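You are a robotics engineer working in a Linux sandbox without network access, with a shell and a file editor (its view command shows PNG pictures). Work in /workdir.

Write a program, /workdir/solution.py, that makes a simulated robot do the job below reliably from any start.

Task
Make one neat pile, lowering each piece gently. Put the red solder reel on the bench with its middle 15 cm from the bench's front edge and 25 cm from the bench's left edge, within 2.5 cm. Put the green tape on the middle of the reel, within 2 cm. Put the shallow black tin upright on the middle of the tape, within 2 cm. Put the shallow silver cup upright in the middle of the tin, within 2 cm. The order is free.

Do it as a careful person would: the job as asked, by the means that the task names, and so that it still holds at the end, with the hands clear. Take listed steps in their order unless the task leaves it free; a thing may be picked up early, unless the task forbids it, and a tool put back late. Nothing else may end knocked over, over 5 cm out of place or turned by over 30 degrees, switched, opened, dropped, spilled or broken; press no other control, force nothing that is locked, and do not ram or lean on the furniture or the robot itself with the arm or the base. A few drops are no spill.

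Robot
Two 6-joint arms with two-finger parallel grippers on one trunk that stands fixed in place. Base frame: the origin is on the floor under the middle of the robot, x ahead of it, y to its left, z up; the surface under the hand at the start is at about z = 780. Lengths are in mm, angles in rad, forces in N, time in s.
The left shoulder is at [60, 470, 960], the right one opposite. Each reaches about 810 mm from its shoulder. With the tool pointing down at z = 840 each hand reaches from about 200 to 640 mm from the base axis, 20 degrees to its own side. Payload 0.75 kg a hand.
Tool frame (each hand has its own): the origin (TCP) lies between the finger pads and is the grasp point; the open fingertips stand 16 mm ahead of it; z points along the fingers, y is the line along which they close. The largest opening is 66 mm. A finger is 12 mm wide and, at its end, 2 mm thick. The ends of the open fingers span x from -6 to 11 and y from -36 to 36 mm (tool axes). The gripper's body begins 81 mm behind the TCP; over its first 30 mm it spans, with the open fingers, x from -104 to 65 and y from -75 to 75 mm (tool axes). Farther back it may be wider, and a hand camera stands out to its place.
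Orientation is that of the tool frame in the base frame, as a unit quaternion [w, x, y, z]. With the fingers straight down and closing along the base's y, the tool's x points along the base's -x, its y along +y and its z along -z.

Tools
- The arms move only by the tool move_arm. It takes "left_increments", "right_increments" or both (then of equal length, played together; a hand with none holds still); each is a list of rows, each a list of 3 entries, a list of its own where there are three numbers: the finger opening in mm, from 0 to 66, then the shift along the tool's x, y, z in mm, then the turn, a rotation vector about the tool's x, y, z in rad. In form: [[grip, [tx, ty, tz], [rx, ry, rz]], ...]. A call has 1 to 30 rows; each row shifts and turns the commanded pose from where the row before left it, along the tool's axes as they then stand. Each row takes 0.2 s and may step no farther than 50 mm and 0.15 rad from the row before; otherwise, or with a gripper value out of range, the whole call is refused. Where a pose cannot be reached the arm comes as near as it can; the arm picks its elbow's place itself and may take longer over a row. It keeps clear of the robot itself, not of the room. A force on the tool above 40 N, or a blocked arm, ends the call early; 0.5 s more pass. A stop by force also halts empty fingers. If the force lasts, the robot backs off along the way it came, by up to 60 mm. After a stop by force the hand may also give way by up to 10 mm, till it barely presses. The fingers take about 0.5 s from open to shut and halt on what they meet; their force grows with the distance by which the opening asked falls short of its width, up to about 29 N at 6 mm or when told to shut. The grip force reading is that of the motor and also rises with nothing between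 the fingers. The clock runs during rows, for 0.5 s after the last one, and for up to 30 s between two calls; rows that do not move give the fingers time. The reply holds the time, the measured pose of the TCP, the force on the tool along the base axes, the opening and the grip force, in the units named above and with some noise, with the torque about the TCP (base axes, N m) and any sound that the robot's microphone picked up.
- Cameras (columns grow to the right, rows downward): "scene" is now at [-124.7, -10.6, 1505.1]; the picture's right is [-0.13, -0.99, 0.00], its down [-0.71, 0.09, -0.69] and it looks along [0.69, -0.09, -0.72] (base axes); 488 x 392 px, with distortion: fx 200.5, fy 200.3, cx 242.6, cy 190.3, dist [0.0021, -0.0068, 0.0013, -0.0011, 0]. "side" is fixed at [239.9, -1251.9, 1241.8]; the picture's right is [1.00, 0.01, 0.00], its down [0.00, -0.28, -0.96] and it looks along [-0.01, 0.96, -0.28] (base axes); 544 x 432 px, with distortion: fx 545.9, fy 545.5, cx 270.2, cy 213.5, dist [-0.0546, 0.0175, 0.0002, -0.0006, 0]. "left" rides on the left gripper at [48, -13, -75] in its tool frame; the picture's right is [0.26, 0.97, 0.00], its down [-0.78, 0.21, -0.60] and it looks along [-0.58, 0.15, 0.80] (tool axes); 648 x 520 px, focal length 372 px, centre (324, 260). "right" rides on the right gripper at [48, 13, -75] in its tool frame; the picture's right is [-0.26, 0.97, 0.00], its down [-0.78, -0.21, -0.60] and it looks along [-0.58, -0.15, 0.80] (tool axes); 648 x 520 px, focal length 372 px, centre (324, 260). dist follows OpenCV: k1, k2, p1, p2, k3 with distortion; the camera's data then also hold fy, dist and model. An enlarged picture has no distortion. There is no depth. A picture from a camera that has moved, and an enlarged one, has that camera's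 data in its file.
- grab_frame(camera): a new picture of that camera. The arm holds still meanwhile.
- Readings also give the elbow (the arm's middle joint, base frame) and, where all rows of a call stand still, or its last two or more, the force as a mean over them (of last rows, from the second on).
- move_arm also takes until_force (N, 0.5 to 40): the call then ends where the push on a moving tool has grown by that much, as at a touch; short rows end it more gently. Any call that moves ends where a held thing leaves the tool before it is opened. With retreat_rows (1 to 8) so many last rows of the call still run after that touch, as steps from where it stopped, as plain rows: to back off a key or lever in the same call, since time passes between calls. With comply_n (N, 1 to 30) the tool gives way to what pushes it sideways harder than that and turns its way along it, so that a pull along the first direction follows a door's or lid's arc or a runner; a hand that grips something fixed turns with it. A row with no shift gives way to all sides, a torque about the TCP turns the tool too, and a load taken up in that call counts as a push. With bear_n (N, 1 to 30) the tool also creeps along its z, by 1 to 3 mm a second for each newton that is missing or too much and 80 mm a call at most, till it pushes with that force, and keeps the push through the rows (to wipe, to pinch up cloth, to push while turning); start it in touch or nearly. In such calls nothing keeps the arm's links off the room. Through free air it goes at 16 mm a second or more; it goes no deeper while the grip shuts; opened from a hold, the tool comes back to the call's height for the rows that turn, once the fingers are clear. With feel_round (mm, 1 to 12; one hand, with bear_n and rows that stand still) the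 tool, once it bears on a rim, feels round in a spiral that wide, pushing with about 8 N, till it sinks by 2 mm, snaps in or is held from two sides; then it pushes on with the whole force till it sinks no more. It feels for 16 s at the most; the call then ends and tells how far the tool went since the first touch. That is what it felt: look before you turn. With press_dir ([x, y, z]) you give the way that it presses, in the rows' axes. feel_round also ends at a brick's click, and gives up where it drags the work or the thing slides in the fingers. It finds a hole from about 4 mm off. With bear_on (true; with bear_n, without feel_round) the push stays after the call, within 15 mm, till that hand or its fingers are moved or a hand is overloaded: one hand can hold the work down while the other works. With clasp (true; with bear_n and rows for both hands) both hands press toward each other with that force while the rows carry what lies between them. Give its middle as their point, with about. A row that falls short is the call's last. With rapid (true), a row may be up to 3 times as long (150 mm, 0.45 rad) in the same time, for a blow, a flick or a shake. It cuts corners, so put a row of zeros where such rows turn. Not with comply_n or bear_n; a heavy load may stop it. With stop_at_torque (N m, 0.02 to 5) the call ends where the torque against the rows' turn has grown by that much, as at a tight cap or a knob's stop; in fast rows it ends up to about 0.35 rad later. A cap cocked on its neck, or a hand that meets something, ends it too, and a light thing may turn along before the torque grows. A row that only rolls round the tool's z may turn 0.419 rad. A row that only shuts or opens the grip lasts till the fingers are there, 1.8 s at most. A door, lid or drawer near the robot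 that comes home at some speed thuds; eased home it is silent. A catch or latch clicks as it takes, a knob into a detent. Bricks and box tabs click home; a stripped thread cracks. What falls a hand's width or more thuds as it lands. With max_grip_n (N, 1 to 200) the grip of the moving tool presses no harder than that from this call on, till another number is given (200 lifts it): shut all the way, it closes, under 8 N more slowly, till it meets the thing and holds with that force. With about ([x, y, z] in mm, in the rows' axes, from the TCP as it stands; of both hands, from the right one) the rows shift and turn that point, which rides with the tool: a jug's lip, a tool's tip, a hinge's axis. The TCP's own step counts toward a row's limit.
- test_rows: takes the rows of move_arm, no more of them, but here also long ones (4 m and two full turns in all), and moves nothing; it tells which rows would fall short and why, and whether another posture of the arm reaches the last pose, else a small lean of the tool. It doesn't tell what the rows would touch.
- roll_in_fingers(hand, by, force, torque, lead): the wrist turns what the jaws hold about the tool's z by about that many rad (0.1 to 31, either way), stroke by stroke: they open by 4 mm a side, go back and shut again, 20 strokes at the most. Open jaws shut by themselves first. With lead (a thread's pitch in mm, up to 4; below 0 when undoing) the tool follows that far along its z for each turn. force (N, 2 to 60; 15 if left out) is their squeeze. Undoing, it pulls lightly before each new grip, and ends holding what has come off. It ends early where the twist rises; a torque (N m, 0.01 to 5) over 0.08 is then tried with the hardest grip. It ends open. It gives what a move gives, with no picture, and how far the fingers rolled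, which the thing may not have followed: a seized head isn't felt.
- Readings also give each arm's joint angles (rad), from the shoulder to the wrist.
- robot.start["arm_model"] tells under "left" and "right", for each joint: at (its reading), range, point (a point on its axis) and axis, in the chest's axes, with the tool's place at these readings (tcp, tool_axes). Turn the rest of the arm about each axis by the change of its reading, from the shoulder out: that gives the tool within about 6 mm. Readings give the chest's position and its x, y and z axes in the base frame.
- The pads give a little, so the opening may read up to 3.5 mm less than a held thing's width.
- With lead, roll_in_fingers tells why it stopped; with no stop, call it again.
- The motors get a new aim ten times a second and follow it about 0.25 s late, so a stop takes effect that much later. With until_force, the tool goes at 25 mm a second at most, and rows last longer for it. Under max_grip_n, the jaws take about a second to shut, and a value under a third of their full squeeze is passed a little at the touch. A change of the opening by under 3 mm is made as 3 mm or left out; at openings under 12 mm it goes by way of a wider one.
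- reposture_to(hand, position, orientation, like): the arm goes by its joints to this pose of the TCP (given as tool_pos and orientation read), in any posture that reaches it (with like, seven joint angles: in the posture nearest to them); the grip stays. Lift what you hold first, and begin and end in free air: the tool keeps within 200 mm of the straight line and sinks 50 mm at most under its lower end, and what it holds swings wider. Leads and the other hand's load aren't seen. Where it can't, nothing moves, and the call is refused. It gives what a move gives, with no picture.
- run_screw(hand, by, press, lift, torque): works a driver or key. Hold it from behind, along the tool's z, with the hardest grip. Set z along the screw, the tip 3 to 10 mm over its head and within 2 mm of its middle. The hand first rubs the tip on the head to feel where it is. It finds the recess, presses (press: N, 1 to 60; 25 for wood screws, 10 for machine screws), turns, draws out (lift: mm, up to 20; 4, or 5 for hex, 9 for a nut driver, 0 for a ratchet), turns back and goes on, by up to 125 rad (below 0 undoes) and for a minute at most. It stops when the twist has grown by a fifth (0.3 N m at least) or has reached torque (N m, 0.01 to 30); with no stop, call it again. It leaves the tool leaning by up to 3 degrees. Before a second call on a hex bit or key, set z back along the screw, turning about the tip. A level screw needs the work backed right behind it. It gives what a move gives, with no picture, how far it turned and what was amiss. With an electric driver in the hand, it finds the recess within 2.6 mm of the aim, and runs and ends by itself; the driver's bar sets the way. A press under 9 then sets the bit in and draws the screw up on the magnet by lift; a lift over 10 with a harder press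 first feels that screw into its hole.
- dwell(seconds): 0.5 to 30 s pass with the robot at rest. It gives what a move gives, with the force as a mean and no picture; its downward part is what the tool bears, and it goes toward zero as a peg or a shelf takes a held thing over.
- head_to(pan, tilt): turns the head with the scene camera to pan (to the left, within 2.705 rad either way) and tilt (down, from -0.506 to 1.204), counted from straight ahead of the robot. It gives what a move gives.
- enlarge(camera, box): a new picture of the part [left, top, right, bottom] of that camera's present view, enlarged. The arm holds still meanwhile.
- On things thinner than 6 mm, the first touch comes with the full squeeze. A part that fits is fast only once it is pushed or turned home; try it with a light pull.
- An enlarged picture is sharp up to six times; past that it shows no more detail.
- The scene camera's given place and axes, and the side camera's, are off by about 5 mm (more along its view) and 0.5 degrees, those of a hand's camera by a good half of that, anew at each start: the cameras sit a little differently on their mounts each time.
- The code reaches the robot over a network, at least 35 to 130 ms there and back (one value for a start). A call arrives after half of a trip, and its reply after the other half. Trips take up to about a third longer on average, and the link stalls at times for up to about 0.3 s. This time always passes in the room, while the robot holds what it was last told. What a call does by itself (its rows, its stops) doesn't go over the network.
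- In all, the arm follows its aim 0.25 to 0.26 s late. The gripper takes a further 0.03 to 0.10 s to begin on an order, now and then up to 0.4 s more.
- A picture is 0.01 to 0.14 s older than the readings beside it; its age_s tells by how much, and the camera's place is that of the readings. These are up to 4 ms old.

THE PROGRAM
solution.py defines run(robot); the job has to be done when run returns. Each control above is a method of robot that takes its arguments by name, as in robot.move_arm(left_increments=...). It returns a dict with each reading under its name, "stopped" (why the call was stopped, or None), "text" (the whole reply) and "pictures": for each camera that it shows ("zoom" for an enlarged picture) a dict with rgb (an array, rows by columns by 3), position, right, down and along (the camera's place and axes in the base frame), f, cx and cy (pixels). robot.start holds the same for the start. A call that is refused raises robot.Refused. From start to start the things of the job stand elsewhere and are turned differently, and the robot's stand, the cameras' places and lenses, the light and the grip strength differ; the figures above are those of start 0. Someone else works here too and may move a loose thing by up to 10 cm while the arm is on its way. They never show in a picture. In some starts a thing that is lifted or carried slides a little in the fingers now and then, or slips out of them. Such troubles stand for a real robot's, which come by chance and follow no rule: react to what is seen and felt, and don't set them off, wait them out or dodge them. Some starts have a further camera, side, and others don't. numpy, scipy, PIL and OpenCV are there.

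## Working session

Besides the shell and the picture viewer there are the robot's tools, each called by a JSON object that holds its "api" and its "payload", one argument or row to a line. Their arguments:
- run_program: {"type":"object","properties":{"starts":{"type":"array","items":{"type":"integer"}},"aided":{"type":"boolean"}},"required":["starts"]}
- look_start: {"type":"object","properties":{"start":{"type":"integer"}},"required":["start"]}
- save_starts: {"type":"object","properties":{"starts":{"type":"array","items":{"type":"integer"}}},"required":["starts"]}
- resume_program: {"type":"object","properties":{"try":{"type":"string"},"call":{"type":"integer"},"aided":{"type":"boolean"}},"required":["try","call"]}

Start 0 reads:
t: 0.0
left_tool_pos: [353.4, 22.5, 1001.9]
left_orientation: [-0.004, 0.001, 1.0, 0.007]
left_contact_force: [-1.4, 1.4, -0.7]
left_torque: [-0.02, -0.03, 0.03]
left_width: 66.1
left_gripper_force: 0.1
left_joint angles: [0.991, 0.73, 0.0, 0.649, 0.0, 1.78, 0.988]
left_elbow: [194.1, 266.1, 1144.2]
right_tool_pos: [436.6, -411.1, 1022.8]
right_orientation: [-0.005, 0.0, 1.0, -0.003]
right_contact_force: [-0.9, -0.5, -1.1]
right_torque: [0.05, -0.08, 0.0]
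right_width: 66.1
right_gripper_force: 0.1
right_joint angles: [0.155, 0.086, 0.0, 1.59, -0.002, 1.478, 0.155]
right_elbow: [144.0, -457.0, 1254.1]
chest position: [-0.0, 0.1, 960.0]
chest axes: [[1.0, -0.0002, 0.0], [0.0002, 1.0, 0.0], [0.0, 0.0, 1.0]]
head pan, tilt: [-0.129, 0.803]
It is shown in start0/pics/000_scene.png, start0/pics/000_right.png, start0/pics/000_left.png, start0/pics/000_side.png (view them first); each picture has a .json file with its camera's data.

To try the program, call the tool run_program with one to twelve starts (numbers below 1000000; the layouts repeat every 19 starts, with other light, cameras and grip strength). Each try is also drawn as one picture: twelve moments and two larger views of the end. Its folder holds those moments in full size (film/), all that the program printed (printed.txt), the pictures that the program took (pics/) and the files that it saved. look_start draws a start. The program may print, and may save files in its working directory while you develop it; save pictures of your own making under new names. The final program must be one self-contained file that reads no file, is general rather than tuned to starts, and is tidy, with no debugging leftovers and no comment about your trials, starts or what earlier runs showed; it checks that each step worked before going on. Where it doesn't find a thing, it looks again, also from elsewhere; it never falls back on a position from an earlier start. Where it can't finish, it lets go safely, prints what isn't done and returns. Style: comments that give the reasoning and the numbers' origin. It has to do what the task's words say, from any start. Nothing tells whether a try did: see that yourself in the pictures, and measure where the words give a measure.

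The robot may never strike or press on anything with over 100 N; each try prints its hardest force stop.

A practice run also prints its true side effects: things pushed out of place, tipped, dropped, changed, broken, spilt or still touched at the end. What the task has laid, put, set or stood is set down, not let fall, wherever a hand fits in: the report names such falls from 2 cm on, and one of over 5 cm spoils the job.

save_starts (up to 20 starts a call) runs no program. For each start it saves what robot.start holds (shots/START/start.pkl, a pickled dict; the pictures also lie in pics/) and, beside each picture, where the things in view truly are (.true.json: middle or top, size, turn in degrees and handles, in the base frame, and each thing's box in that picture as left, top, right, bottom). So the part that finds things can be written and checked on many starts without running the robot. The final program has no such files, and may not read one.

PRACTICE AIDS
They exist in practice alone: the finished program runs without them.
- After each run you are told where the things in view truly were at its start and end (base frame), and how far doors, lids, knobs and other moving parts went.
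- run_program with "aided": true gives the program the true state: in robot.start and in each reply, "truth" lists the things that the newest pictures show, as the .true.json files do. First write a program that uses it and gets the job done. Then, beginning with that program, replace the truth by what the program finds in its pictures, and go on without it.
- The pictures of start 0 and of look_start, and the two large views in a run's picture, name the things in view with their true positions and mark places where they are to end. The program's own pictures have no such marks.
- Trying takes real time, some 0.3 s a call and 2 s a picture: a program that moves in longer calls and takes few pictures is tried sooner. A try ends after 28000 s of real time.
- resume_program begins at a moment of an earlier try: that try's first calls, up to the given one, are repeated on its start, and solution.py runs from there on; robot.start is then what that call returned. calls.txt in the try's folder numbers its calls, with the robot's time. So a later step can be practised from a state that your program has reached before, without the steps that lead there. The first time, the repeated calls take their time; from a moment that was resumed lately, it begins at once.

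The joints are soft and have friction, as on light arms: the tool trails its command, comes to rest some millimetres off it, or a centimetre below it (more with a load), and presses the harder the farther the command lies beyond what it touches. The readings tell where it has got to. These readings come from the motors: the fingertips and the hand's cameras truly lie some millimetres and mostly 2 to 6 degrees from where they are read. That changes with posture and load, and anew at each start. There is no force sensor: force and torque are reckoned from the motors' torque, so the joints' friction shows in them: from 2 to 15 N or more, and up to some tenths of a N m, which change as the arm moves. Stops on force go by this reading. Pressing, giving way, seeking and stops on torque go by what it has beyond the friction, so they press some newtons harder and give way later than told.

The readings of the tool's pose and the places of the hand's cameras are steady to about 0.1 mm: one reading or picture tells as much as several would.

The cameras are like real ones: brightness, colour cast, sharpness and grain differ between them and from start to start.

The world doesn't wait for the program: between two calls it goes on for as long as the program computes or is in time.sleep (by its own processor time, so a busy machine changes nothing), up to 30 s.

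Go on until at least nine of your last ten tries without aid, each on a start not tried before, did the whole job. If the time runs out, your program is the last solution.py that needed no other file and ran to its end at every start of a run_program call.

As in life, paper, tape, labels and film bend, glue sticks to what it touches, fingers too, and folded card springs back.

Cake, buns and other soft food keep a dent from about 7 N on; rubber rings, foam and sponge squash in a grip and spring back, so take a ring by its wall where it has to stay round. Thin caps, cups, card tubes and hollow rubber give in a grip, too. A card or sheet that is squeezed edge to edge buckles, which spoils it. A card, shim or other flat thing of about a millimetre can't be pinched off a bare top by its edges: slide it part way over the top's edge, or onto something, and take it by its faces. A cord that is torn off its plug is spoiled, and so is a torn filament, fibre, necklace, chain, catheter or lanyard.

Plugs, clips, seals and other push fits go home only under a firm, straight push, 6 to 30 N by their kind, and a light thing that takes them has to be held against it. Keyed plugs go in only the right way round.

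```bash
cd /workdir; ls -laR . | head -50; for f in start0/pics/*.json; do echo $f; cat $f; echo; done; nproc; free -g; python3 -V; pip list 2>/dev/null
```

```text
.:
total 16
drwxr-xr-x  4 agent agent 4096 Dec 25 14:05 .
drwxr-xr-x 22 root  root  4096 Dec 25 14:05 ..
drwxr-xr-x  2 agent agent 4096 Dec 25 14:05 pics
drwxr-xr-x  3 agent agent 4096 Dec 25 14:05 start0

./pics:
total 8
drwxr-xr-x 2 agent agent 4096 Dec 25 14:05 .
drwxr-xr-x 4 agent agent 4096 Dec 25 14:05 ..

./start0:
total 12
drwxr-xr-x 3 agent agent 4096 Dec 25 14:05 .
drwxr-xr-x 4 agent agent 4096 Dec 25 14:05 ..
drwxr-xr-x 2 agent agent 4096 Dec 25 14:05 pics

./start0/pics:
total 1596
drwxr-xr-x 2 agent agent   4096 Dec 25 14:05 .
drwxr-xr-x 3 agent agent   4096 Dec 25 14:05 ..
-rw-r--r-- 1 agent agent    194 Jan  1  1970 000_left.json
-rw-r--r-- 1 agent agent 452006 Jan  1  1970 000_left.png
-rw-r--r-- 1 agent agent    198 Jan  1  1970 000_right.json
-rw-r--r-- 1 agent agent 529579 Jan  1  1970 000_right.png
-rw-r--r-- 1 agent agent    277 Jan  1  1970 000_scene.json
-rw-r--r-- 1 agent agent 281306 Jan  1  1970 000_scene.png
-rw-r--r-- 1 agent agent    271 Jan  1  1970 000_side.json
-rw-r--r-- 1 agent agent 336978 Jan  1  1970 000_side.png
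start0/pics/000_left.json
{"position": [305.2, 8.6, 1076.3], "right": [-0.2536, 0.9671, 0.0168], "down": [0.7816, 0.1946, 0.5927], "along": [0.5699, 0.1635, -0.8053], "f": 372.5, "cx": 324.0, "cy": 260.0, "age_s": 0.034}
start0/pics/000_right.json
{"position": [389.8, -398.5, 1097.9], "right": [0.2562, 0.9666, -0.0069], "down": [0.7822, -0.2031, 0.589], "along": [0.5678, -0.1564, -0.8081], "f": 372.5, "cx": 324.0, "cy": 260.0, "age_s": 0.031}
start0/pics/000_scene.json
{"position": [-124.7, -10.6, 1505.1], "right": [-0.1285, -0.9917, 0.0], "down": [-0.7136, 0.0924, -0.6944], "along": [0.6886, -0.0892, -0.7196], "f": 200.5, "cx": 242.6, "cy": 190.3, "fy": 200.3, "dist": [0.0021, -0.0068, 0.0013, -0.0011, 0], "model": "radial", "age_s": 0.046}
start0/pics/000_side.json
{"position": [239.9, -1251.9, 1241.8], "right": [1.0, 0.0058, 0.0], "down": [0.0017, -0.284, -0.9588], "along": [-0.0056, 0.9588, -0.284], "f": 545.9, "cx": 270.2, "cy": 213.5, "fy": 545.5, "dist": [-0.0546, 0.0175, 0.0002, -0.0006, 0], "model": "radial", "age_s": 0.025}
2
               total        used        free      shared  buff/cache   available
Mem:               3           0           3           0           0           3
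Swap:              0           0           0
Python 3.13.15
```

View /workdir/start0/pics/000_scene.png

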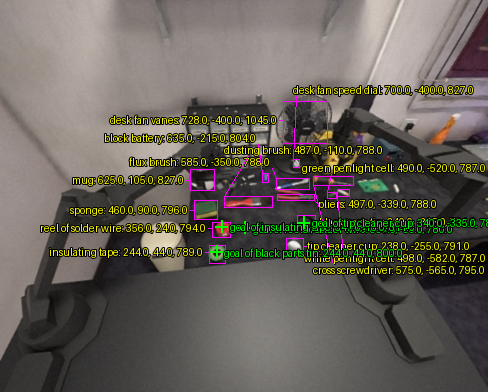

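View /workdir/start0/pics/000_right.png

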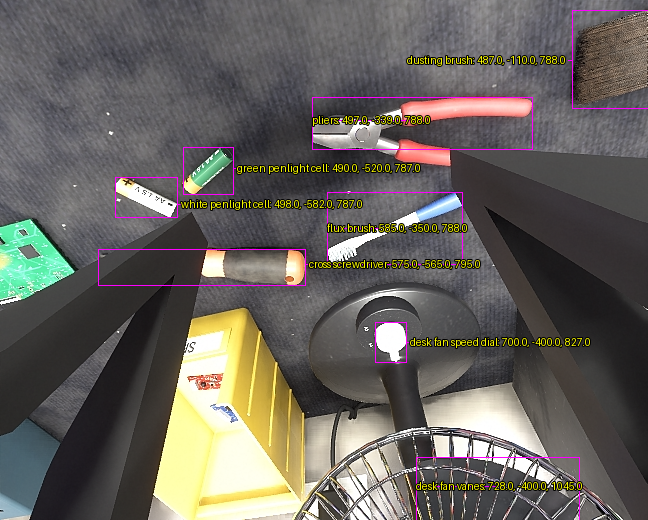

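View /workdir/start0/pics/000_left.png

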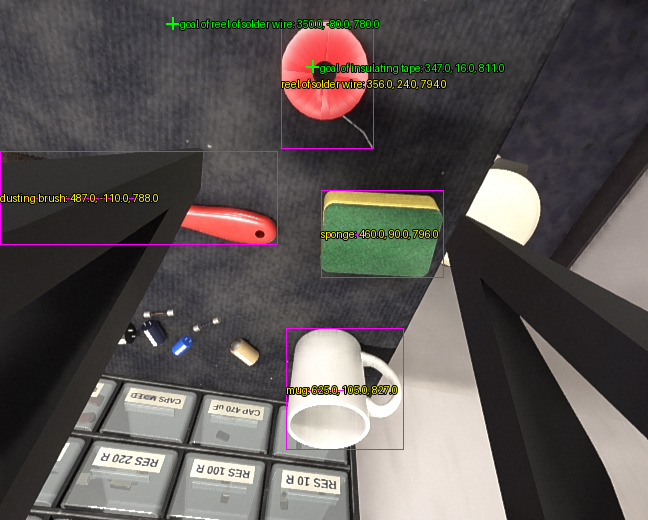

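View /workdir/start0/pics/000_side.png

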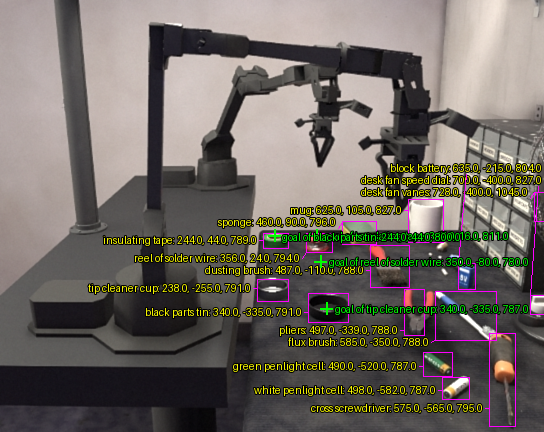

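{"api": "save_starts", "payload": {
  "starts": [0,1,2,3,4,5,6,7,8,9,10,11,12,13,14,15,16,17,18]
}}

```text
shots/0: start.pkl, pics/000_scene.true.json, pics/000_right.true.json, pics/000_left.true.json, pics/000_side.true.json
shots/1: start.pkl, pics/000_scene.true.json, pics/000_right.true.json, pics/000_left.true.json, pics/000_side.true.json
shots/2: start.pkl, pics/000_scene.true.json, pics/000_right.true.json, pics/000_left.true.json, pics/000_side.true.json
shots/3: start.pkl, pics/000_scene.true.json, pics/000_right.true.json, pics/000_left.true.json, pics/000_side.true.json
shots/4: start.pkl, pics/000_scene.true.json, pics/000_right.true.json, pics/000_left.true.json, pics/000_side.true.json
shots/5: start.pkl, pics/000_scene.true.json, pics/000_right.true.json, pics/000_left.true.json, pics/000_side.true.json
shots/6: start.pkl, pics/000_scene.true.json, pics/000_right.true.json, pics/000_left.true.json, pics/000_side.true.json
shots/7: start.pkl, pics/000_scene.true.json, pics/000_right.true.json, pics/000_left.true.json, pics/000_side.true.json
shots/8: start.pkl, pics/000_scene.true.json, pics/000_right.true.json, pics/000_left.true.json, pics/000_side.true.json
shots/9: start.pkl, pics/000_scene.true.json, pics/000_right.true.json, pics/000_left.true.json, pics/000_side.true.json
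shots/10: start.pkl, pics/000_scene.true.json, pics/000_right.true.json, pics/000_left.true.json, pics/000_side.true.json
shots/11: start.pkl, pics/000_scene.true.json, pics/000_right.true.json, pics/000_left.true.json, pics/000_side.true.json
shots/12: start.pkl, pics/000_scene.true.json, pics/000_right.true.json, pics/000_left.true.json, pics/000_side.true.json
shots/13: start.pkl, pics/000_scene.true.json, pics/000_right.true.json, pics/000_left.true.json, pics/000_side.true.json
shots/14: start.pkl, pics/000_scene.true.json, pics/000_right.true.json, pics/000_left.true.json, pics/000_side.true.json
shots/15: start.pkl, pics/000_scene.true.json, pics/000_right.true.json, pics/000_left.true.json, pics/000_side.true.json
shots/16: start.pkl, pics/000_scene.true.json, pics/000_right.true.json, pics/000_left.true.json, pics/000_side.true.json
shots/17: start.pkl, pics/000_scene.true.json, pics/000_right.true.json, pics/000_left.true.json, pics/000_side.true.json
shots/18: start.pkl, pics/000_scene.true.json, pics/000_right.true.json, pics/000_left.true.json, pics/000_side.true.json
```

```bash
cd /workdir; ls -R shots/0; cat shots/0/pics/000_scene.true.json; echo; python3 -c "
import pickle,pprint
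s=pickle.load(open('shots/0/start.pkl','rb'))
for k,v in s.items():
    if k=='pictures':
        for c,p in v.items(): print(c,{a:(b if a!='rgb' else b.shape) for a,b in p.items()})
    else: print(k); pprint.pprint(v,width=200,compact=True)
import cv2,scipy,numpy;print(cv2.__version__,scipy.__version__,numpy.__version__)
"
```

```text
shots/0:
pics
start.pkl

shots/0/pics:
000_left.json
000_left.png
000_left.true.json
000_right.json
000_right.png
000_right.true.json
000_scene.json
000_scene.png
000_scene.true.json
000_side.json
000_side.png
000_side.true.json
{"time_s": 0.0, "things": [{"name": "reel of solder wire", "centre": [356.0, 24.0, 794.0], "size": [76.0, 70.0, 28.0], "yaw": 8.0, "tilt": 0, "foot_top_z": [780.0, 808.0], "box": [212, 222, 230, 237]}, {"name": "bench front strip", "top": [315.0, -600.0, 780.0], "size": [1360.0, 200.0], "yaw": -90.0}, {"name": "insulating tape", "centre": [244.0, 44.0, 789.0], "size": [62.0, 62.0, 19.0], "yaw": -100.0, "tilt": 0, "foot_top_z": [780.0, 799.0], "box": [209, 245, 225, 263]}, {"name": "black parts tin", "centre": [340.0, -335.0, 791.0], "size": [74.0, 72.0, 22.0], "yaw": -73.0, "tilt": 0, "foot_top_z": [780.0, 802.0], "box": [297, 215, 315, 231]}, {"name": "tip cleaner cup", "centre": [238.0, -255.0, 791.0], "size": [62.0, 62.0, 22.0], "yaw": 58.0, "tilt": 0, "foot_top_z": [780.0, 802.0], "box": [286, 238, 303, 256]}, {"name": "sponge", "centre": [460.0, 90.0, 796.0], "corners": [[497.0, 51.0, 783.0], [482.0, 139.0, 783.0], [423.0, 129.0, 783.0], [438.0, 41.0, 797.0]], "top_z": 812.0, "box": [194, 200, 217, 219]}, {"name": "pliers", "centre": [497.0, -339.0, 788.0], "size": [173.0, 40.0, 16.0], "yaw": -106.0, "tilt": 1, "foot_top_z": [778.0, 797.0], "handles": [[516.0, -302.0, 787.0]], "box": [277, 194, 314, 200]}, {"name":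 "green penlight cell", "centre": [490.0, -520.0, 787.0], "size": [50.0, 14.0, 14.0], "yaw": -66.0, "tilt": 0, "foot_top_z": [780.0, 794.0], "box": [327, 192, 336, 198]}, {"name": "flux brush", "centre": [585.0, -350.0, 788.0], "size": [190.0, 15.0, 17.0], "yaw": -77.0, "tilt": 0, "foot_top_z": [780.0, 797.0], "handles": [[576.0, -313.0, 784.0]], "box": [276, 178, 309, 189]}, {"name": "dusting brush", "centre": [487.0, -110.0, 788.0], "size": [220.0, 51.0, 17.0], "yaw": -89.0, "tilt": 0, "foot_top_z": [780.0, 797.0], "handles": [[486.0, -46.0, 788.0]], "box": [224, 196, 272, 207]}, {"name": "desk fan vanes", "centre": [728.0, -400.0, 1045.0], "moves": "turns", "axis": [1.0, 0.0, 0.0], "pivot": [755.0, -400.0, 1045.0], "now": 0.0, "shut_open": [0.0, 180.0], "box": [283, 101, 327, 143]}, {"name": "white penlight cell", "centre": [498.0, -582.0, 787.0], "size": [50.0, 14.0, 14.0], "yaw": -138.0, "tilt": 0, "foot_top_z": [780.0, 794.0], "box": [337, 189, 349, 196]}, {"name": "cross screwdriver", "centre": [575.0, -565.0, 795.0], "size": [204.0, 34.0, 31.0], "yaw": -107.0, "tilt": 0, "foot_top_z": [780.0, 811.0], "handles": [[591.0, -511.0, 795.0]], "box": [313, 176, 353, 185]}, {"name": "desk fan speed dial", "centre": [700.0, -400.0, 827.0], "handles": [[700.0, -400.0, 826.0]], "moves": "turns", "axis": [0.0, 0.0, -1.0], "pivot": [700.0, -400.0, 816.0], "now": 0.0, "shut_open": [0.0, 120.0], "box": [293, 159, 299, 167]}, {"name": "mug", "centre": [625.0, 105.0, 827.0], "size": [116.0, 78.0, 95.0], "yaw": 110.0, "tilt": 0, "foot_top_z": [780.0, 875.0], "handles": [[607.0, 155.0, 835.0]], "box": [190, 169, 214, 190]}, {"name": "block battery", "centre": [635.0, -215.0, 804.0], "size": [26.0, 18.0, 48.0], "yaw": -55.0, "tilt": 0, "foot_top_z": [780.0, 828.0], "box": [262, 173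, 268, 182]}]}
stopped
None
text
('t: 0.0\n'
 'left_tool_pos: [353.4, 22.5, 1001.9]\n'
 'left_orientation: [-0.004, 0.001, 1.0, 0.007]\n'
 'left_contact_force: [-1.4, 1.4, -0.7]\n'
 'left_torque: [-0.02, -0.03, 0.03]\n'
 'left_width: 66.1\n'
 'left_gripper_force: 0.1\n'
 'left_joint angles: [0.991, 0.73, 0.0, 0.649, 0.0, 1.78, 0.988]\n'
 'left_elbow: [194.1, 266.1, 1144.2]\n'
 'right_tool_pos: [436.6, -411.1, 1022.8]\n'
 'right_orientation: [-0.005, 0.0, 1.0, -0.003]\n'
 'right_contact_force: [-0.9, -0.5, -1.1]\n'
 'right_torque: [0.05, -0.08, 0.0]\n'
 'right_width: 66.1\n'
 'right_gripper_force: 0.1\n'
 'right_joint angles: [0.155, 0.086, 0.0, 1.59, -0.002, 1.478, 0.155]\n'
 'right_elbow: [144.0, -457.0, 1254.1]\n'
 'chest position: [-0.0, 0.1, 960.0]\n'
 'chest axes: [[1.0, -0.0002, 0.0], [0.0002, 1.0, 0.0], [0.0, 0.0, 1.0]]\n'
 'head pan, tilt: [-0.129, 0.803]')
t
0.0
left_tool_pos
[353.4, 22.5, 1001.9]
left_orientation
[-0.004, 0.001, 1.0, 0.007]
left_contact_force
[-1.4, 1.4, -0.7]
left_torque
[-0.02, -0.03, 0.03]
left_width
66.1
left_gripper_force
0.1
left_joint angles
[0.991, 0.73, 0.0, 0.649, 0.0, 1.78, 0.988]
left_elbow
[194.1, 266.1, 1144.2]
right_tool_pos
[436.6, -411.1, 1022.8]
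right_orientation
[-0.005, 0.0, 1.0, -0.003]
right_contact_force
[-0.9, -0.5, -1.1]
right_torque
[0.05, -0.08, 0.0]
right_width
66.1
right_gripper_force
0.1
right_joint angles
[0.155, 0.086, 0.0, 1.59, -0.002, 1.478, 0.155]
right_elbow
[144.0, -457.0, 1254.1]
chest position
[-0.0, 0.1, 960.0]
chest axes
[[1.0, -0.0002, 0.0], [0.0002, 1.0, 0.0], [0.0, 0.0, 1.0]]
head pan, tilt
[-0.129, 0.803]
scene {'position': array([-124.7,  -10.6, 1505.1]), 'right': array([-0.1285, -0.9917,  0.    ]), 'down': array([-0.7136,  0.0924, -0.6944]), 'along': array([ 0.6886, -0.0892, -0.7196]), 'f': 200.5, 'cx': 242.6, 'cy': 190.3, 'fy': 200.3, 'dist': array([ 0.0021, -0.0068,  0.0013, -0.0011,  0.    ]), 'model': 'radial', 'age_s': 0.046, 'rgb': (392, 488, 3)}
right {'position': array([ 389.8, -398.5, 1097.9]), 'right': array([ 0.2562,  0.9666, -0.0069]), 'down': array([ 0.7822, -0.2031,  0.589 ]), 'along': array([ 0.5678, -0.1564, -0.8081]), 'f': 372.5, 'cx': 324.0, 'cy': 260.0, 'age_s': 0.031, 'rgb': (520, 648, 3)}
left {'position': array([ 305.2,    8.6, 1076.3]), 'right': array([-0.2536,  0.9671,  0.0168]), 'down': array([0.7816, 0.1946, 0.5927]), 'along': array([ 0.5699,  0.1635, -0.8053]), 'f': 372.5, 'cx': 324.0, 'cy': 260.0, 'age_s': 0.034, 'rgb': (520, 648, 3)}
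side {'position': array([  239.9, -1251.9,  1241.8]), 'right': array([1.    , 0.0058, 0.    ]), 'down': array([ 0.0017, -0.284 , -0.9588]), 'along': array([-0.0056,  0.9588, -0.284 ]), 'f': 545.9, 'cx': 270.2, 'cy': 213.5, 'fy': 545.5, 'dist': array([-0.0546,  0.0175,  0.0002, -0.0006,  0.    ]), 'model': 'radial', 'age_s': 0.025, 'rgb': (432, 544, 3)}
arm_model
{'left': {'at': [0.99065, 0.72885, 0.0, 0.64944, 0.00017, 1.78093, 0.98855],
          'axis': [[0.0, 0.0, -1.0], [0.8363, 0.5482, 0.0], [0.0, 0.0, 0.0], [0.8363, 0.5482, 0.0], [-0.5381, 0.8209, -0.1913], [0.8364, 0.5482, -0.0001], [0.0098, -0.0147, 0.9998]],
          'point': [[60.0, 470.0, -48.0], [60.0, 470.0, 0.0], [60.0, 470.0, 0.0], [193.9, 265.7, 184.1], [301.5, 101.6, 222.4], [355.3, 19.5, 241.5], [354.3, 21.0, 136.8]],
          'range': [[-3.05433, 3.05433], [-1.81514, 1.22173], [0.0, 0.0], [0.03491, 3.10669], [-3.05433, 3.05433], [-1.8326, 2.19911], [-3.05433, 3.05433]],
          'slides': [False, False, False, False, False, False, False],
          'tcp': [353.4, 22.4, 41.8],
          'tool_axes': [[-1.0, 0.0012, 0.009], [0.0013, 0.9999, 0.0147], [-0.009, 0.0147, -0.9999]]},
 'right': {'at': [0.15621, 0.08622, 0.0, 1.58947, -0.00244, 1.47829, 0.15464],
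           'axis': [[0.0, 0.0, 1.0], [-0.1555, 0.9878, 0.0], [0.0, 0.0, 0.0], [-0.1555, 0.9878, 0.0], [0.9824, 0.1547, -0.1048], [-0.1558, 0.9878, -0.0025], [-0.0119, -0.0044, -0.9999]],
           'point': [[60.0, -470.0, -48.1], [60.0, -470.0, 0.0], [60.0, -470.0, 0.0], [144.1, -456.8, 293.8], [340.6, -425.8, 272.8], [438.8, -410.4, 262.3], [437.6, -410.8, 157.6]],
           'range': [[-3.05433, 3.05433], [-1.81514, 1.22173], [0.0, 0.0], [0.03491, 3.10669], [-3.05433, 3.05433], [-1.8326, 2.19911], [-3.05433, 3.05433]],
           'slides': [False, False, False, False, False, False, False],
           'tcp': [436.5, -411.2, 62.6],
           'tool_axes': [[-0.9999, -0.001, 0.0111], [-0.001, 1.0, -0.0044], [-0.0111, -0.0044, -0.9999]]}}
4.12.0 1.16.1 2.3.5
```

```bash
cd /workdir; cat > tab.py <<'E'
import json,pickle,glob
for s in range(19):
    st=pickle.load(open(f'shots/{s}/start.pkl','rb'))
    th={}
    for f in glob.glob(f'shots/{s}/pics/*.true.json'):
        for t in json.load(open(f))['things']: th[t['name']]=t
    print(s,st['left_tool_pos'],st['right_tool_pos'],st['head pan, tilt'],st['pictures']['scene']['position'],round(st['pictures']['scene']['f']),st['chest position'],list(st['pictures']))
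    for n in ['bench front strip','reel of solder wire','insulating tape','black parts tin','tip cleaner cup']:
        t=th.get(n)
        print('    ',n,{k:v for k,v in t.items() if k not in('name','box')} if t else None)
    print('    ',[(n,t.get('centre')) for n,t in th.items() if n not in ['bench front strip','reel of solder wire','insulating tape','black parts tin','tip cleaner cup'] and t.get('centre',[999])[0]<520])
E
python3 tab.py
```

```text
0 [353.4, 22.5, 1001.9] [436.6, -411.1, 1022.8] [-0.129, 0.803] [-124.7  -10.6 1505.1] 200 [-0.0, 0.1, 960.0] ['scene', 'right', 'left', 'side']
     bench front strip {'top': [315.0, -600.0, 780.0], 'size': [1360.0, 200.0], 'yaw': -90.0}
     reel of solder wire {'centre': [356.0, 24.0, 794.0], 'size': [76.0, 70.0, 28.0], 'yaw': 8.0, 'tilt': 0, 'foot_top_z': [780.0, 808.0]}
     insulating tape {'centre': [244.0, 44.0, 789.0], 'size': [62.0, 62.0, 19.0], 'yaw': -100.0, 'tilt': 0, 'foot_top_z': [780.0, 799.0]}
     black parts tin {'centre': [340.0, -335.0, 791.0], 'size': [74.0, 72.0, 22.0], 'yaw': -73.0, 'tilt': 0, 'foot_top_z': [780.0, 802.0]}
     tip cleaner cup {'centre': [238.0, -255.0, 791.0], 'size': [62.0, 62.0, 22.0], 'yaw': 58.0, 'tilt': 0, 'foot_top_z': [780.0, 802.0]}
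     [('sponge', [460.0, 90.0, 796.0]), ('pliers', [497.0, -339.0, 788.0]), ('green penlight cell', [490.0, -520.0, 787.0]), ('dusting brush', [487.0, -110.0, 788.0]), ('white penlight cell', [498.0, -582.0, 787.0])]
1 [336.2, 112.3, 1017.5] [265.9, -116.8, 1085.4] [0.019, 1.009] [-1.3600e+02  1.3000e+00  1.4892e+03] 199 [0.1, 0.3, 960.0] ['scene', 'right', 'left', 'side']
     bench front strip {'top': [365.0, -550.0, 780.0], 'size': [1360.0, 200.0], 'yaw': -90.0}
     reel of solder wire {'centre': [402.0, 79.0, 794.0], 'size': [76.0, 70.0, 28.0], 'yaw': -113.0, 'tilt': 0, 'foot_top_z': [780.0, 808.0]}
     insulating tape {'centre': [282.0, 75.0, 789.0], 'size': [62.0, 62.0, 19.0], 'yaw': -11.0, 'tilt': 0, 'foot_top_z': [780.0, 799.0]}
     black parts tin {'centre': [387.0, -193.0, 791.0], 'size': [74.0, 72.0, 22.0], 'yaw': 90.0, 'tilt': 0, 'foot_top_z': [780.0, 802.0]}
     tip cleaner cup {'centre': [280.0, -41.0, 791.0], 'size': [62.0, 62.0, 22.0], 'yaw': -66.0, 'tilt': 0, 'foot_top_z': [780.0, 802.0]}
     [('sponge', [510.0, 140.0, 796.0])]
2 [336.5, 109.7, 1043.0] [320.6, -150.3, 1039.8] [0.206, 0.974] [-135.2   15.  1491.7] 204 [0.1, 0.1, 960.1] ['scene', 'right', 'left', 'side']
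     bench front strip {'top': [315.0, -500.0, 780.0], 'size': [1360.0, 200.0], 'yaw': -90.0}
     reel of solder wire {'centre': [377.0, 110.0, 794.0], 'size': [76.0, 70.0, 28.0], 'yaw': -90.0, 'tilt': 0, 'foot_top_z': [780.0, 808.0]}
     insulating tape {'centre': [284.0, 144.0, 789.0], 'size': [62.0, 62.0, 19.0], 'yaw': 57.0, 'tilt': 0, 'foot_top_z': [780.0, 799.0]}
     black parts tin {'centre': [357.0, -184.0, 791.0], 'size': [74.0, 72.0, 22.0], 'yaw': -130.0, 'tilt': 0, 'foot_top_z': [780.0, 802.0]}
     tip cleaner cup {'centre': [251.0, -126.0, 791.0], 'size': [62.0, 62.0, 22.0], 'yaw': -63.0, 'tilt': 0, 'foot_top_z': [780.0, 802.0]}
     [('sponge', [460.0, 190.0, 796.0]), ('pliers', [497.0, -239.0, 788.0]), ('dusting brush', [487.0, -10.0, 788.0]), ('green penlight cell', [490.0, -420.0, 787.0])]
3 [350.7, 46.3, 957.5] [426.1, -231.2, 997.4] [-0.281, 1.061] [-142.2  -18.7 1485.5] 245 [-0.1, -0.2, 960.1] ['scene', 'right', 'left', 'side']
     bench front strip {'top': [365.0, -550.0, 780.0], 'size': [1360.0, 200.0], 'yaw': -90.0}
     reel of solder wire {'centre': [427.0, 60.0, 794.0], 'size': [76.0, 70.0, 28.0], 'yaw': -90.0, 'tilt': 0, 'foot_top_z': [780.0, 808.0]}
     insulating tape {'centre': [297.0, 94.0, 789.0], 'size': [62.0, 62.0, 19.0], 'yaw': 147.0, 'tilt': 0, 'foot_top_z': [780.0, 799.0]}
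     black parts tin {'centre': [439.0, -221.0, 791.0], 'size': [74.0, 72.0, 22.0], 'yaw': 10.0, 'tilt': 0, 'foot_top_z': [780.0, 802.0]}
     tip cleaner cup {'centre': [337.0, -264.0, 791.0], 'size': [62.0, 62.0, 22.0], 'yaw': 3.0, 'tilt': 0, 'foot_top_z': [780.0, 802.0]}
     [('sponge', [510.0, 140.0, 796.0])]
4 [278.6, 81.8, 1052.7] [266.5, -113.6, 1082.3] [-0.195, 1.03] [-138.8  -13.6 1487.6] 231 [0.1, -0.0, 960.0] ['scene', 'right', 'left', 'side']
     bench front strip {'top': [315.0, -550.0, 780.0], 'size': [1360.0, 200.0], 'yaw': -90.0}
     reel of solder wire {'centre': [377.0, 60.0, 794.0], 'size': [76.0, 70.0, 28.0], 'yaw': -90.0, 'tilt': 0, 'foot_top_z': [780.0, 808.0]}
     insulating tape {'centre': [273.0, 115.0, 789.0], 'size': [62.0, 62.0, 19.0], 'yaw': 52.0, 'tilt': 0, 'foot_top_z': [780.0, 799.0]}
     black parts tin {'centre': [370.0, -207.0, 791.0], 'size': [74.0, 72.0, 22.0], 'yaw': 22.0, 'tilt': 0, 'foot_top_z': [780.0, 802.0]}
     tip cleaner cup {'centre': [265.0, -102.0, 791.0], 'size': [62.0, 62.0, 22.0], 'yaw': 92.0, 'tilt': 0, 'foot_top_z': [780.0, 802.0]}
     [('sponge', [460.0, 140.0, 796.0]), ('dusting brush', [487.0, -60.0, 788.0]), ('pliers', [497.0, -289.0, 788.0])]
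5 [348.6, 62.4, 1000.0] [441.5, -309.7, 1021.2] [-0.188, 1.014] [-137.6  -13.3 1488.8] 246 [-0.2, 0.1, 960.0] ['scene', 'right', 'left', 'side']
     bench front strip {'top': [365.0, -600.0, 780.0], 'size': [1360.0, 200.0], 'yaw': -90.0}
     reel of solder wire {'centre': [446.0, -54.0, 794.0], 'size': [76.0, 70.0, 28.0], 'yaw': 170.0, 'tilt': 0, 'foot_top_z': [780.0, 808.0]}
     insulating tape {'centre': [322.0, 66.0, 789.0], 'size': [62.0, 62.0, 19.0], 'yaw': -29.0, 'tilt': 0, 'foot_top_z': [780.0, 799.0]}
     black parts tin {'centre': [386.0, -179.0, 791.0], 'size': [74.0, 72.0, 22.0], 'yaw': -104.0, 'tilt': 0, 'foot_top_z': [780.0, 802.0]}
     tip cleaner cup {'centre': [336.0, -286.0, 791.0], 'size': [62.0, 62.0, 22.0], 'yaw': 58.0, 'tilt': 0, 'foot_top_z': [780.0, 802.0]}
     [('sponge', [510.0, 90.0, 796.0])]
6 [339.8, 100.9, 1048.7] [347.9, -232.8, 1049.3] [-0.056, 0.784] [-123.2   -4.6 1506.7] 225 [0.1, -0.2, 960.0] ['scene', 'right', 'left', 'side']
     bench front strip {'top': [365.0, -550.0, 780.0], 'size': [1360.0, 200.0], 'yaw': -90.0}
     reel of solder wire {'centre': [399.0, 52.0, 794.0], 'size': [76.0, 70.0, 28.0], 'yaw': 107.0, 'tilt': 0, 'foot_top_z': [780.0, 808.0]}
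     insulating tape {'centre': [294.0, 102.0, 789.0], 'size': [62.0, 62.0, 19.0], 'yaw': -10.0, 'tilt': 0, 'foot_top_z': [780.0, 799.0]}
     black parts tin {'centre': [448.0, -173.0, 791.0], 'size': [74.0, 72.0, 22.0], 'yaw': -84.0, 'tilt': 0, 'foot_top_z': [780.0, 802.0]}
     tip cleaner cup {'centre': [315.0, -189.0, 791.0], 'size': [62.0, 62.0, 22.0], 'yaw': 1.0, 'tilt': 0, 'foot_top_z': [780.0, 802.0]}
     [('sponge', [510.0, 140.0, 796.0])]
7 [286.1, 45.7, 1055.8] [382.9, -299.4, 1007.8] [-0.204, 0.988] [-136.1  -14.6 1490.7] 211 [-0.0, 0.1, 960.0] ['scene', 'right', 'left', 'side']
     bench front strip {'top': [315.0, -600.0, 780.0], 'size': [1360.0, 200.0], 'yaw': -90.0}
     reel of solder wire {'centre': [377.0, 10.0, 794.0], 'size': [76.0, 70.0, 28.0], 'yaw': -90.0, 'tilt': 0, 'foot_top_z': [780.0, 808.0]}
     insulating tape {'centre': [266.0, 43.0, 789.0], 'size': [62.0, 62.0, 19.0], 'yaw': 123.0, 'tilt': 0, 'foot_top_z': [780.0, 799.0]}
     black parts tin {'centre': [313.0, -265.0, 791.0], 'size': [74.0, 72.0, 22.0], 'yaw': 163.0, 'tilt': 0, 'foot_top_z': [780.0, 802.0]}
     tip cleaner cup {'centre': [243.0, -136.0, 791.0], 'size': [62.0, 62.0, 22.0], 'yaw': -178.0, 'tilt': 0, 'foot_top_z': [780.0, 802.0]}
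     [('pliers', [497.0, -339.0, 788.0]), ('dusting brush', [487.0, -110.0, 788.0]), ('sponge', [460.0, 90.0, 796.0]), ('green penlight cell', [490.0, -520.0, 787.0]), ('white penlight cell', [498.0, -582.0, 787.0])]
8 [349.3, 58.3, 979.5] [436.3, -397.0, 992.2] [-0.34, 1.072] [-144.1  -22.2 1484.8] 216 [-0.1, -0.0, 960.0] ['scene', 'right', 'left', 'side']
     bench front strip {'top': [315.0, -550.0, 780.0], 'size': [1360.0, 200.0], 'yaw': -90.0}
     reel of solder wire {'centre': [377.0, 60.0, 794.0], 'size': [76.0, 70.0, 28.0], 'yaw': -90.0, 'tilt': 0, 'foot_top_z': [780.0, 808.0]}
     insulating tape {'centre': [235.0, 3.0, 789.0], 'size': [62.0, 62.0, 19.0], 'yaw': -93.0, 'tilt': 0, 'foot_top_z': [780.0, 799.0]}
     black parts tin {'centre': [344.0, -287.0, 791.0], 'size': [74.0, 72.0, 22.0], 'yaw': -24.0, 'tilt': 0, 'foot_top_z': [780.0, 802.0]}
     tip cleaner cup {'centre': [227.0, -164.0, 791.0], 'size': [62.0, 62.0, 22.0], 'yaw': 95.0, 'tilt': 0, 'foot_top_z': [780.0, 802.0]}
     [('green penlight cell', [490.0, -470.0, 787.0]), ('sponge', [460.0, 140.0, 796.0]), ('pliers', [497.0, -289.0, 788.0]), ('white penlight cell', [498.0, -532.0, 787.0]), ('dusting brush', [487.0, -60.0, 788.0])]
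9 [349.2, 54.8, 978.6] [357.4, -352.4, 1027.2] [0.068, 1.119] [-143.7    4.3 1481.9] 227 [0.0, -0.1, 959.8] ['scene', 'right', 'left', 'side']
     bench front strip {'top': [365.0, -600.0, 780.0], 'size': [1360.0, 200.0], 'yaw': -90.0}
     reel of solder wire {'centre': [402.0, 96.0, 794.0], 'size': [76.0, 70.0, 28.0], 'yaw': 16.0, 'tilt': 0, 'foot_top_z': [780.0, 808.0]}
     insulating tape {'centre': [302.0, -12.0, 789.0], 'size': [62.0, 62.0, 19.0], 'yaw': -171.0, 'tilt': 0, 'foot_top_z': [780.0, 799.0]}
     black parts tin {'centre': [433.0, -218.0, 791.0], 'size': [74.0, 72.0, 22.0], 'yaw': 176.0, 'tilt': 0, 'foot_top_z': [780.0, 802.0]}
     tip cleaner cup {'centre': [318.0, -301.0, 791.0], 'size': [62.0, 62.0, 22.0], 'yaw': 4.0, 'tilt': 0, 'foot_top_z': [780.0, 802.0]}
     [('sponge', [510.0, 90.0, 796.0])]
10 [365.3, 204.1, 1050.5] [345.7, -75.8, 989.0] [-0.059, 0.901] [-129.4   -4.6 1497.2] 226 [0.1, 0.1, 960.0] ['scene', 'right', 'left', 'side']
     bench front strip {'top': [315.0, -500.0, 780.0], 'size': [1360.0, 200.0], 'yaw': -90.0}
     reel of solder wire {'centre': [362.0, 149.0, 794.0], 'size': [76.0, 70.0, 28.0], 'yaw': 87.0, 'tilt': 0, 'foot_top_z': [780.0, 808.0]}
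     insulating tape {'centre': [272.0, 174.0, 789.0], 'size': [62.0, 62.0, 19.0], 'yaw': -98.0, 'tilt': 0, 'foot_top_z': [780.0, 799.0]}
     black parts tin {'centre': [293.0, -79.0, 791.0], 'size': [74.0, 72.0, 22.0], 'yaw': 72.0, 'tilt': 0, 'foot_top_z': [780.0, 802.0]}
     tip cleaner cup {'centre': [232.0, 20.0, 791.0], 'size': [62.0, 62.0, 22.0], 'yaw': -100.0, 'tilt': 0, 'foot_top_z': [780.0, 802.0]}
     [('dusting brush', [487.0, -10.0, 788.0]), ('sponge', [460.0, 190.0, 796.0]), ('pliers', [497.0, -239.0, 788.0])]
11 [278.8, 82.0, 1067.8] [340.2, -243.7, 1046.1] [0.171, 0.909] [-130.9   13.1 1496.6] 211 [-0.2, -0.0, 960.0] ['scene', 'right', 'left', 'side']
     bench front strip {'top': [315.0, -550.0, 780.0], 'size': [1360.0, 200.0], 'yaw': -90.0}
     reel of solder wire {'centre': [272.0, 120.0, 794.0], 'size': [76.0, 70.0, 28.0], 'yaw': 98.0, 'tilt': 0, 'foot_top_z': [780.0, 808.0]}
     insulating tape {'centre': [245.0, 5.0, 789.0], 'size': [62.0, 62.0, 19.0], 'yaw': 43.0, 'tilt': 0, 'foot_top_z': [780.0, 799.0]}
     black parts tin {'centre': [373.0, -172.0, 791.0], 'size': [74.0, 72.0, 22.0], 'yaw': -103.0, 'tilt': 0, 'foot_top_z': [780.0, 802.0]}
     tip cleaner cup {'centre': [247.0, -218.0, 791.0], 'size': [62.0, 62.0, 22.0], 'yaw': -91.0, 'tilt': 0, 'foot_top_z': [780.0, 802.0]}
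     [('pliers', [497.0, -289.0, 788.0]), ('sponge', [460.0, 140.0, 796.0]), ('dusting brush', [487.0, -60.0, 788.0]), ('green penlight cell', [490.0, -470.0, 787.0]), ('white penlight cell', [498.0, -532.0, 787.0])]
12 [288.7, 27.1, 1043.9] [349.5, -229.6, 1068.1] [-0.171, 0.988] [-135.7  -12.3 1490.7] 235 [0.1, 0.0, 960.0] ['scene', 'right', 'left', 'side']
     bench front strip {'top': [315.0, -600.0, 780.0], 'size': [1360.0, 200.0], 'yaw': -90.0}
     reel of solder wire {'centre': [335.0, 82.0, 794.0], 'size': [76.0, 70.0, 28.0], 'yaw': -5.0, 'tilt': 0, 'foot_top_z': [780.0, 808.0]}
     insulating tape {'centre': [235.0, 34.0, 789.0], 'size': [62.0, 62.0, 19.0], 'yaw': 116.0, 'tilt': 0, 'foot_top_z': [780.0, 799.0]}
     black parts tin {'centre': [310.0, -270.0, 791.0], 'size': [74.0, 72.0, 22.0], 'yaw': 24.0, 'tilt': 0, 'foot_top_z': [780.0, 802.0]}
     tip cleaner cup {'centre': [228.0, -110.0, 791.0], 'size': [62.0, 62.0, 22.0], 'yaw': 76.0, 'tilt': 0, 'foot_top_z': [780.0, 802.0]}
     [('sponge', [460.0, 90.0, 796.0]), ('dusting brush', [487.0, -110.0, 788.0]), ('pliers', [497.0, -339.0, 788.0])]
13 [415.2, 229.7, 984.3] [274.5, -94.0, 1067.2] [0.112, 1.166] [-147.5    6.7 1478.9] 215 [-0.0, -0.1, 959.9] ['scene', 'right', 'left', 'side']
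     bench front strip {'top': [315.0, -500.0, 780.0], 'size': [1360.0, 200.0], 'yaw': -90.0}
     reel of solder wire {'centre': [253.0, 185.0, 794.0], 'size': [76.0, 70.0, 28.0], 'yaw': 0.0, 'tilt': 0, 'foot_top_z': [780.0, 808.0]}
     insulating tape {'centre': [227.0, 77.0, 789.0], 'size': [62.0, 62.0, 19.0], 'yaw': 77.0, 'tilt': 0, 'foot_top_z': [780.0, 799.0]}
     black parts tin {'centre': [317.0, -160.0, 791.0], 'size': [74.0, 72.0, 22.0], 'yaw': -103.0, 'tilt': 0, 'foot_top_z': [780.0, 802.0]}
     tip cleaner cup {'centre': [262.0, -30.0, 791.0], 'size': [62.0, 62.0, 22.0], 'yaw': -73.0, 'tilt': 0, 'foot_top_z': [780.0, 802.0]}
     [('sponge', [460.0, 190.0, 796.0]), ('dusting brush', [487.0, -10.0, 788.0]), ('pliers', [497.0, -239.0, 788.0])]
14 [338.6, 103.2, 1041.0] [369.3, -260.3, 1040.7] [0.302, 0.983] [-137.6   21.6 1491. ] 198 [-0.0, -0.0, 960.1] ['scene', 'right', 'left', 'side']
     bench front strip {'top': [315.0, -550.0, 780.0], 'size': [1360.0, 200.0], 'yaw': -90.0}
     reel of solder wire {'centre': [335.0, 39.0, 794.0], 'size': [76.0, 70.0, 28.0], 'yaw': -168.0, 'tilt': 0, 'foot_top_z': [780.0, 808.0]}
     insulating tape {'centre': [232.0, 35.0, 789.0], 'size': [62.0, 62.0, 19.0], 'yaw': 171.0, 'tilt': 0, 'foot_top_z': [780.0, 799.0]}
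     black parts tin {'centre': [355.0, -179.0, 791.0], 'size': [74.0, 72.0, 22.0], 'yaw': -7.0, 'tilt': 0, 'foot_top_z': [780.0, 802.0]}
     tip cleaner cup {'centre': [243.0, -175.0, 791.0], 'size': [62.0, 62.0, 22.0], 'yaw': 111.0, 'tilt': 0, 'foot_top_z': [780.0, 802.0]}
     [('sponge', [460.0, 140.0, 796.0]), ('pliers', [497.0, -289.0, 788.0]), ('dusting brush', [487.0, -60.0, 788.0]), ('green penlight cell', [490.0, -470.0, 787.0]), ('white penlight cell', [498.0, -532.0, 787.0])]
15 [376.5, 181.5, 1000.3] [372.8, -189.8, 1014.9] [-0.178, 0.857] [-128.1  -14.2 1500.7] 260 [0.1, -0.1, 960.2] ['scene', 'right', 'left', 'side']
     bench front strip {'top': [315.0, -500.0, 780.0], 'size': [1360.0, 200.0], 'yaw': -90.0}
     reel of solder wire {'centre': [369.0, 169.0, 794.0], 'size': [76.0, 70.0, 28.0], 'yaw': -94.0, 'tilt': 0, 'foot_top_z': [780.0, 808.0]}
     insulating tape {'centre': [246.0, 99.0, 789.0], 'size': [62.0, 62.0, 19.0], 'yaw': 96.0, 'tilt': 0, 'foot_top_z': [780.0, 799.0]}
     black parts tin {'centre': [381.0, -142.0, 791.0], 'size': [74.0, 72.0, 22.0], 'yaw': -109.0, 'tilt': 0, 'foot_top_z': [780.0, 802.0]}
     tip cleaner cup {'centre': [261.0, -167.0, 791.0], 'size': [62.0, 62.0, 22.0], 'yaw': 19.0, 'tilt': 0, 'foot_top_z': [780.0, 802.0]}
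     [('sponge', [460.0, 190.0, 796.0]), ('pliers', [497.0, -239.0, 788.0]), ('dusting brush', [487.0, -10.0, 788.0]), ('green penlight cell', [490.0, -420.0, 787.0])]
16 [279.7, 77.2, 1069.1] [387.8, -219.3, 1022.1] [0.019, 1.047] [-1.3850e+02  1.3000e+00  1.4866e+03] 206 [-0.1, -0.0, 959.9] ['scene', 'right', 'left', 'side']
     bench front strip {'top': [365.0, -600.0, 780.0], 'size': [1360.0, 200.0], 'yaw': -90.0}
     reel of solder wire {'centre': [400.0, 11.0, 794.0], 'size': [76.0, 70.0, 28.0], 'yaw': -85.0, 'tilt': 0, 'foot_top_z': [780.0, 808.0]}
     insulating tape {'centre': [284.0, 53.0, 789.0], 'size': [62.0, 62.0, 19.0], 'yaw': 167.0, 'tilt': 0, 'foot_top_z': [780.0, 799.0]}
     black parts tin {'centre': [423.0, -231.0, 791.0], 'size': [74.0, 72.0, 22.0], 'yaw': -176.0, 'tilt': 0, 'foot_top_z': [780.0, 802.0]}
     tip cleaner cup {'centre': [301.0, -125.0, 791.0], 'size': [62.0, 62.0, 22.0], 'yaw': -178.0, 'tilt': 0, 'foot_top_z': [780.0, 802.0]}
     [('sponge', [510.0, 90.0, 796.0])]
17 [345.5, 79.5, 1041.3] [357.8, -216.7, 1011.3] [-0.384, 0.904] [-135.2  -29.  1496.8] 222 [0.1, 0.2, 960.0] ['scene', 'right', 'left', 'side']
     bench front strip {'top': [315.0, -550.0, 780.0], 'size': [1360.0, 200.0], 'yaw': -90.0}
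     reel of solder wire {'centre': [377.0, 60.0, 794.0], 'size': [76.0, 70.0, 28.0], 'yaw': -90.0, 'tilt': 0, 'foot_top_z': [780.0, 808.0]}
     insulating tape {'centre': [255.0, 102.0, 789.0], 'size': [62.0, 62.0, 19.0], 'yaw': -137.0, 'tilt': 0, 'foot_top_z': [780.0, 799.0]}
     black parts tin {'centre': [384.0, -263.0, 791.0], 'size': [74.0, 72.0, 22.0], 'yaw': 32.0, 'tilt': 0, 'foot_top_z': [780.0, 802.0]}
     tip cleaner cup {'centre': [268.0, -188.0, 791.0], 'size': [62.0, 62.0, 22.0], 'yaw': -148.0, 'tilt': 0, 'foot_top_z': [780.0, 802.0]}
     [('pliers', [497.0, -289.0, 788.0]), ('sponge', [460.0, 140.0, 796.0]), ('dusting brush', [487.0, -60.0, 788.0]), ('green penlight cell', [490.0, -470.0, 787.0])]
18 [276.8, 87.4, 1060.3] [385.0, -234.7, 1011.9] [-0.206, 1.127] [-145.6  -12.8 1481.2] 253 [0.1, -0.0, 960.1] ['scene', 'right', 'left', 'side']
     bench front strip {'top': [315.0, -550.0, 780.0], 'size': [1360.0, 200.0], 'yaw': -90.0}
     reel of solder wire {'centre': [398.0, 24.0, 794.0], 'size': [76.0, 70.0, 28.0], 'yaw': -158.0, 'tilt': 0, 'foot_top_z': [780.0, 808.0]}
     insulating tape {'centre': [269.0, 118.0, 789.0], 'size': [62.0, 62.0, 19.0], 'yaw': -87.0, 'tilt': 0, 'foot_top_z': [780.0, 799.0]}
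     black parts tin {'centre': [400.0, -222.0, 791.0], 'size': [74.0, 72.0, 22.0], 'yaw': 177.0, 'tilt': 0, 'foot_top_z': [780.0, 802.0]}
     tip cleaner cup {'centre': [240.0, -195.0, 791.0], 'size': [62.0, 62.0, 22.0], 'yaw': 26.0, 'tilt': 0, 'foot_top_z': [780.0, 802.0]}
     [('pliers', [497.0, -289.0, 788.0]), ('dusting brush', [487.0, -60.0, 788.0]), ('sponge', [460.0, 140.0, 796.0]), ('green penlight cell', [490.0, -470.0, 787.0])]
```

```bash
cd /workdir; python3 -c "
import cv2,numpy as np
ims=[cv2.imread(f'shots/{s}/pics/000_scene.png') for s in range(19)]
print([i.shape for i in ims])
ims=[cv2.resize(i,(488,392)) for i in ims]
ims.append(ims[0]*0)
cv2.imwrite('pics/m1.png',np.vstack([np.hstack(ims[i*4:i*4+4]) for i in range(3)]))
cv2.imwrite('pics/m2.png',np.vstack([np.hstack(ims[i*4:i*4+4]) for i in range(3,5)]))
i=cv2.imread('shots/0/pics/000_scene.png')
cv2.imwrite('pics/m3.png',cv2.resize(i[130:290,150:400],None,fx=5,fy=5,interpolation=cv2.INTER_CUBIC))
"
```

```text
[(392, 488, 3), (392, 488, 3), (392, 488, 3), (392, 488, 3), (392, 488, 3), (392, 488, 3), (392, 488, 3), (392, 488, 3), (392, 488, 3), (392, 488, 3), (392, 488, 3), (392, 488, 3), (392, 488, 3), (392, 488, 3), (392, 488, 3), (392, 488, 3), (392, 488, 3), (392, 488, 3), (392, 488, 3)]
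```

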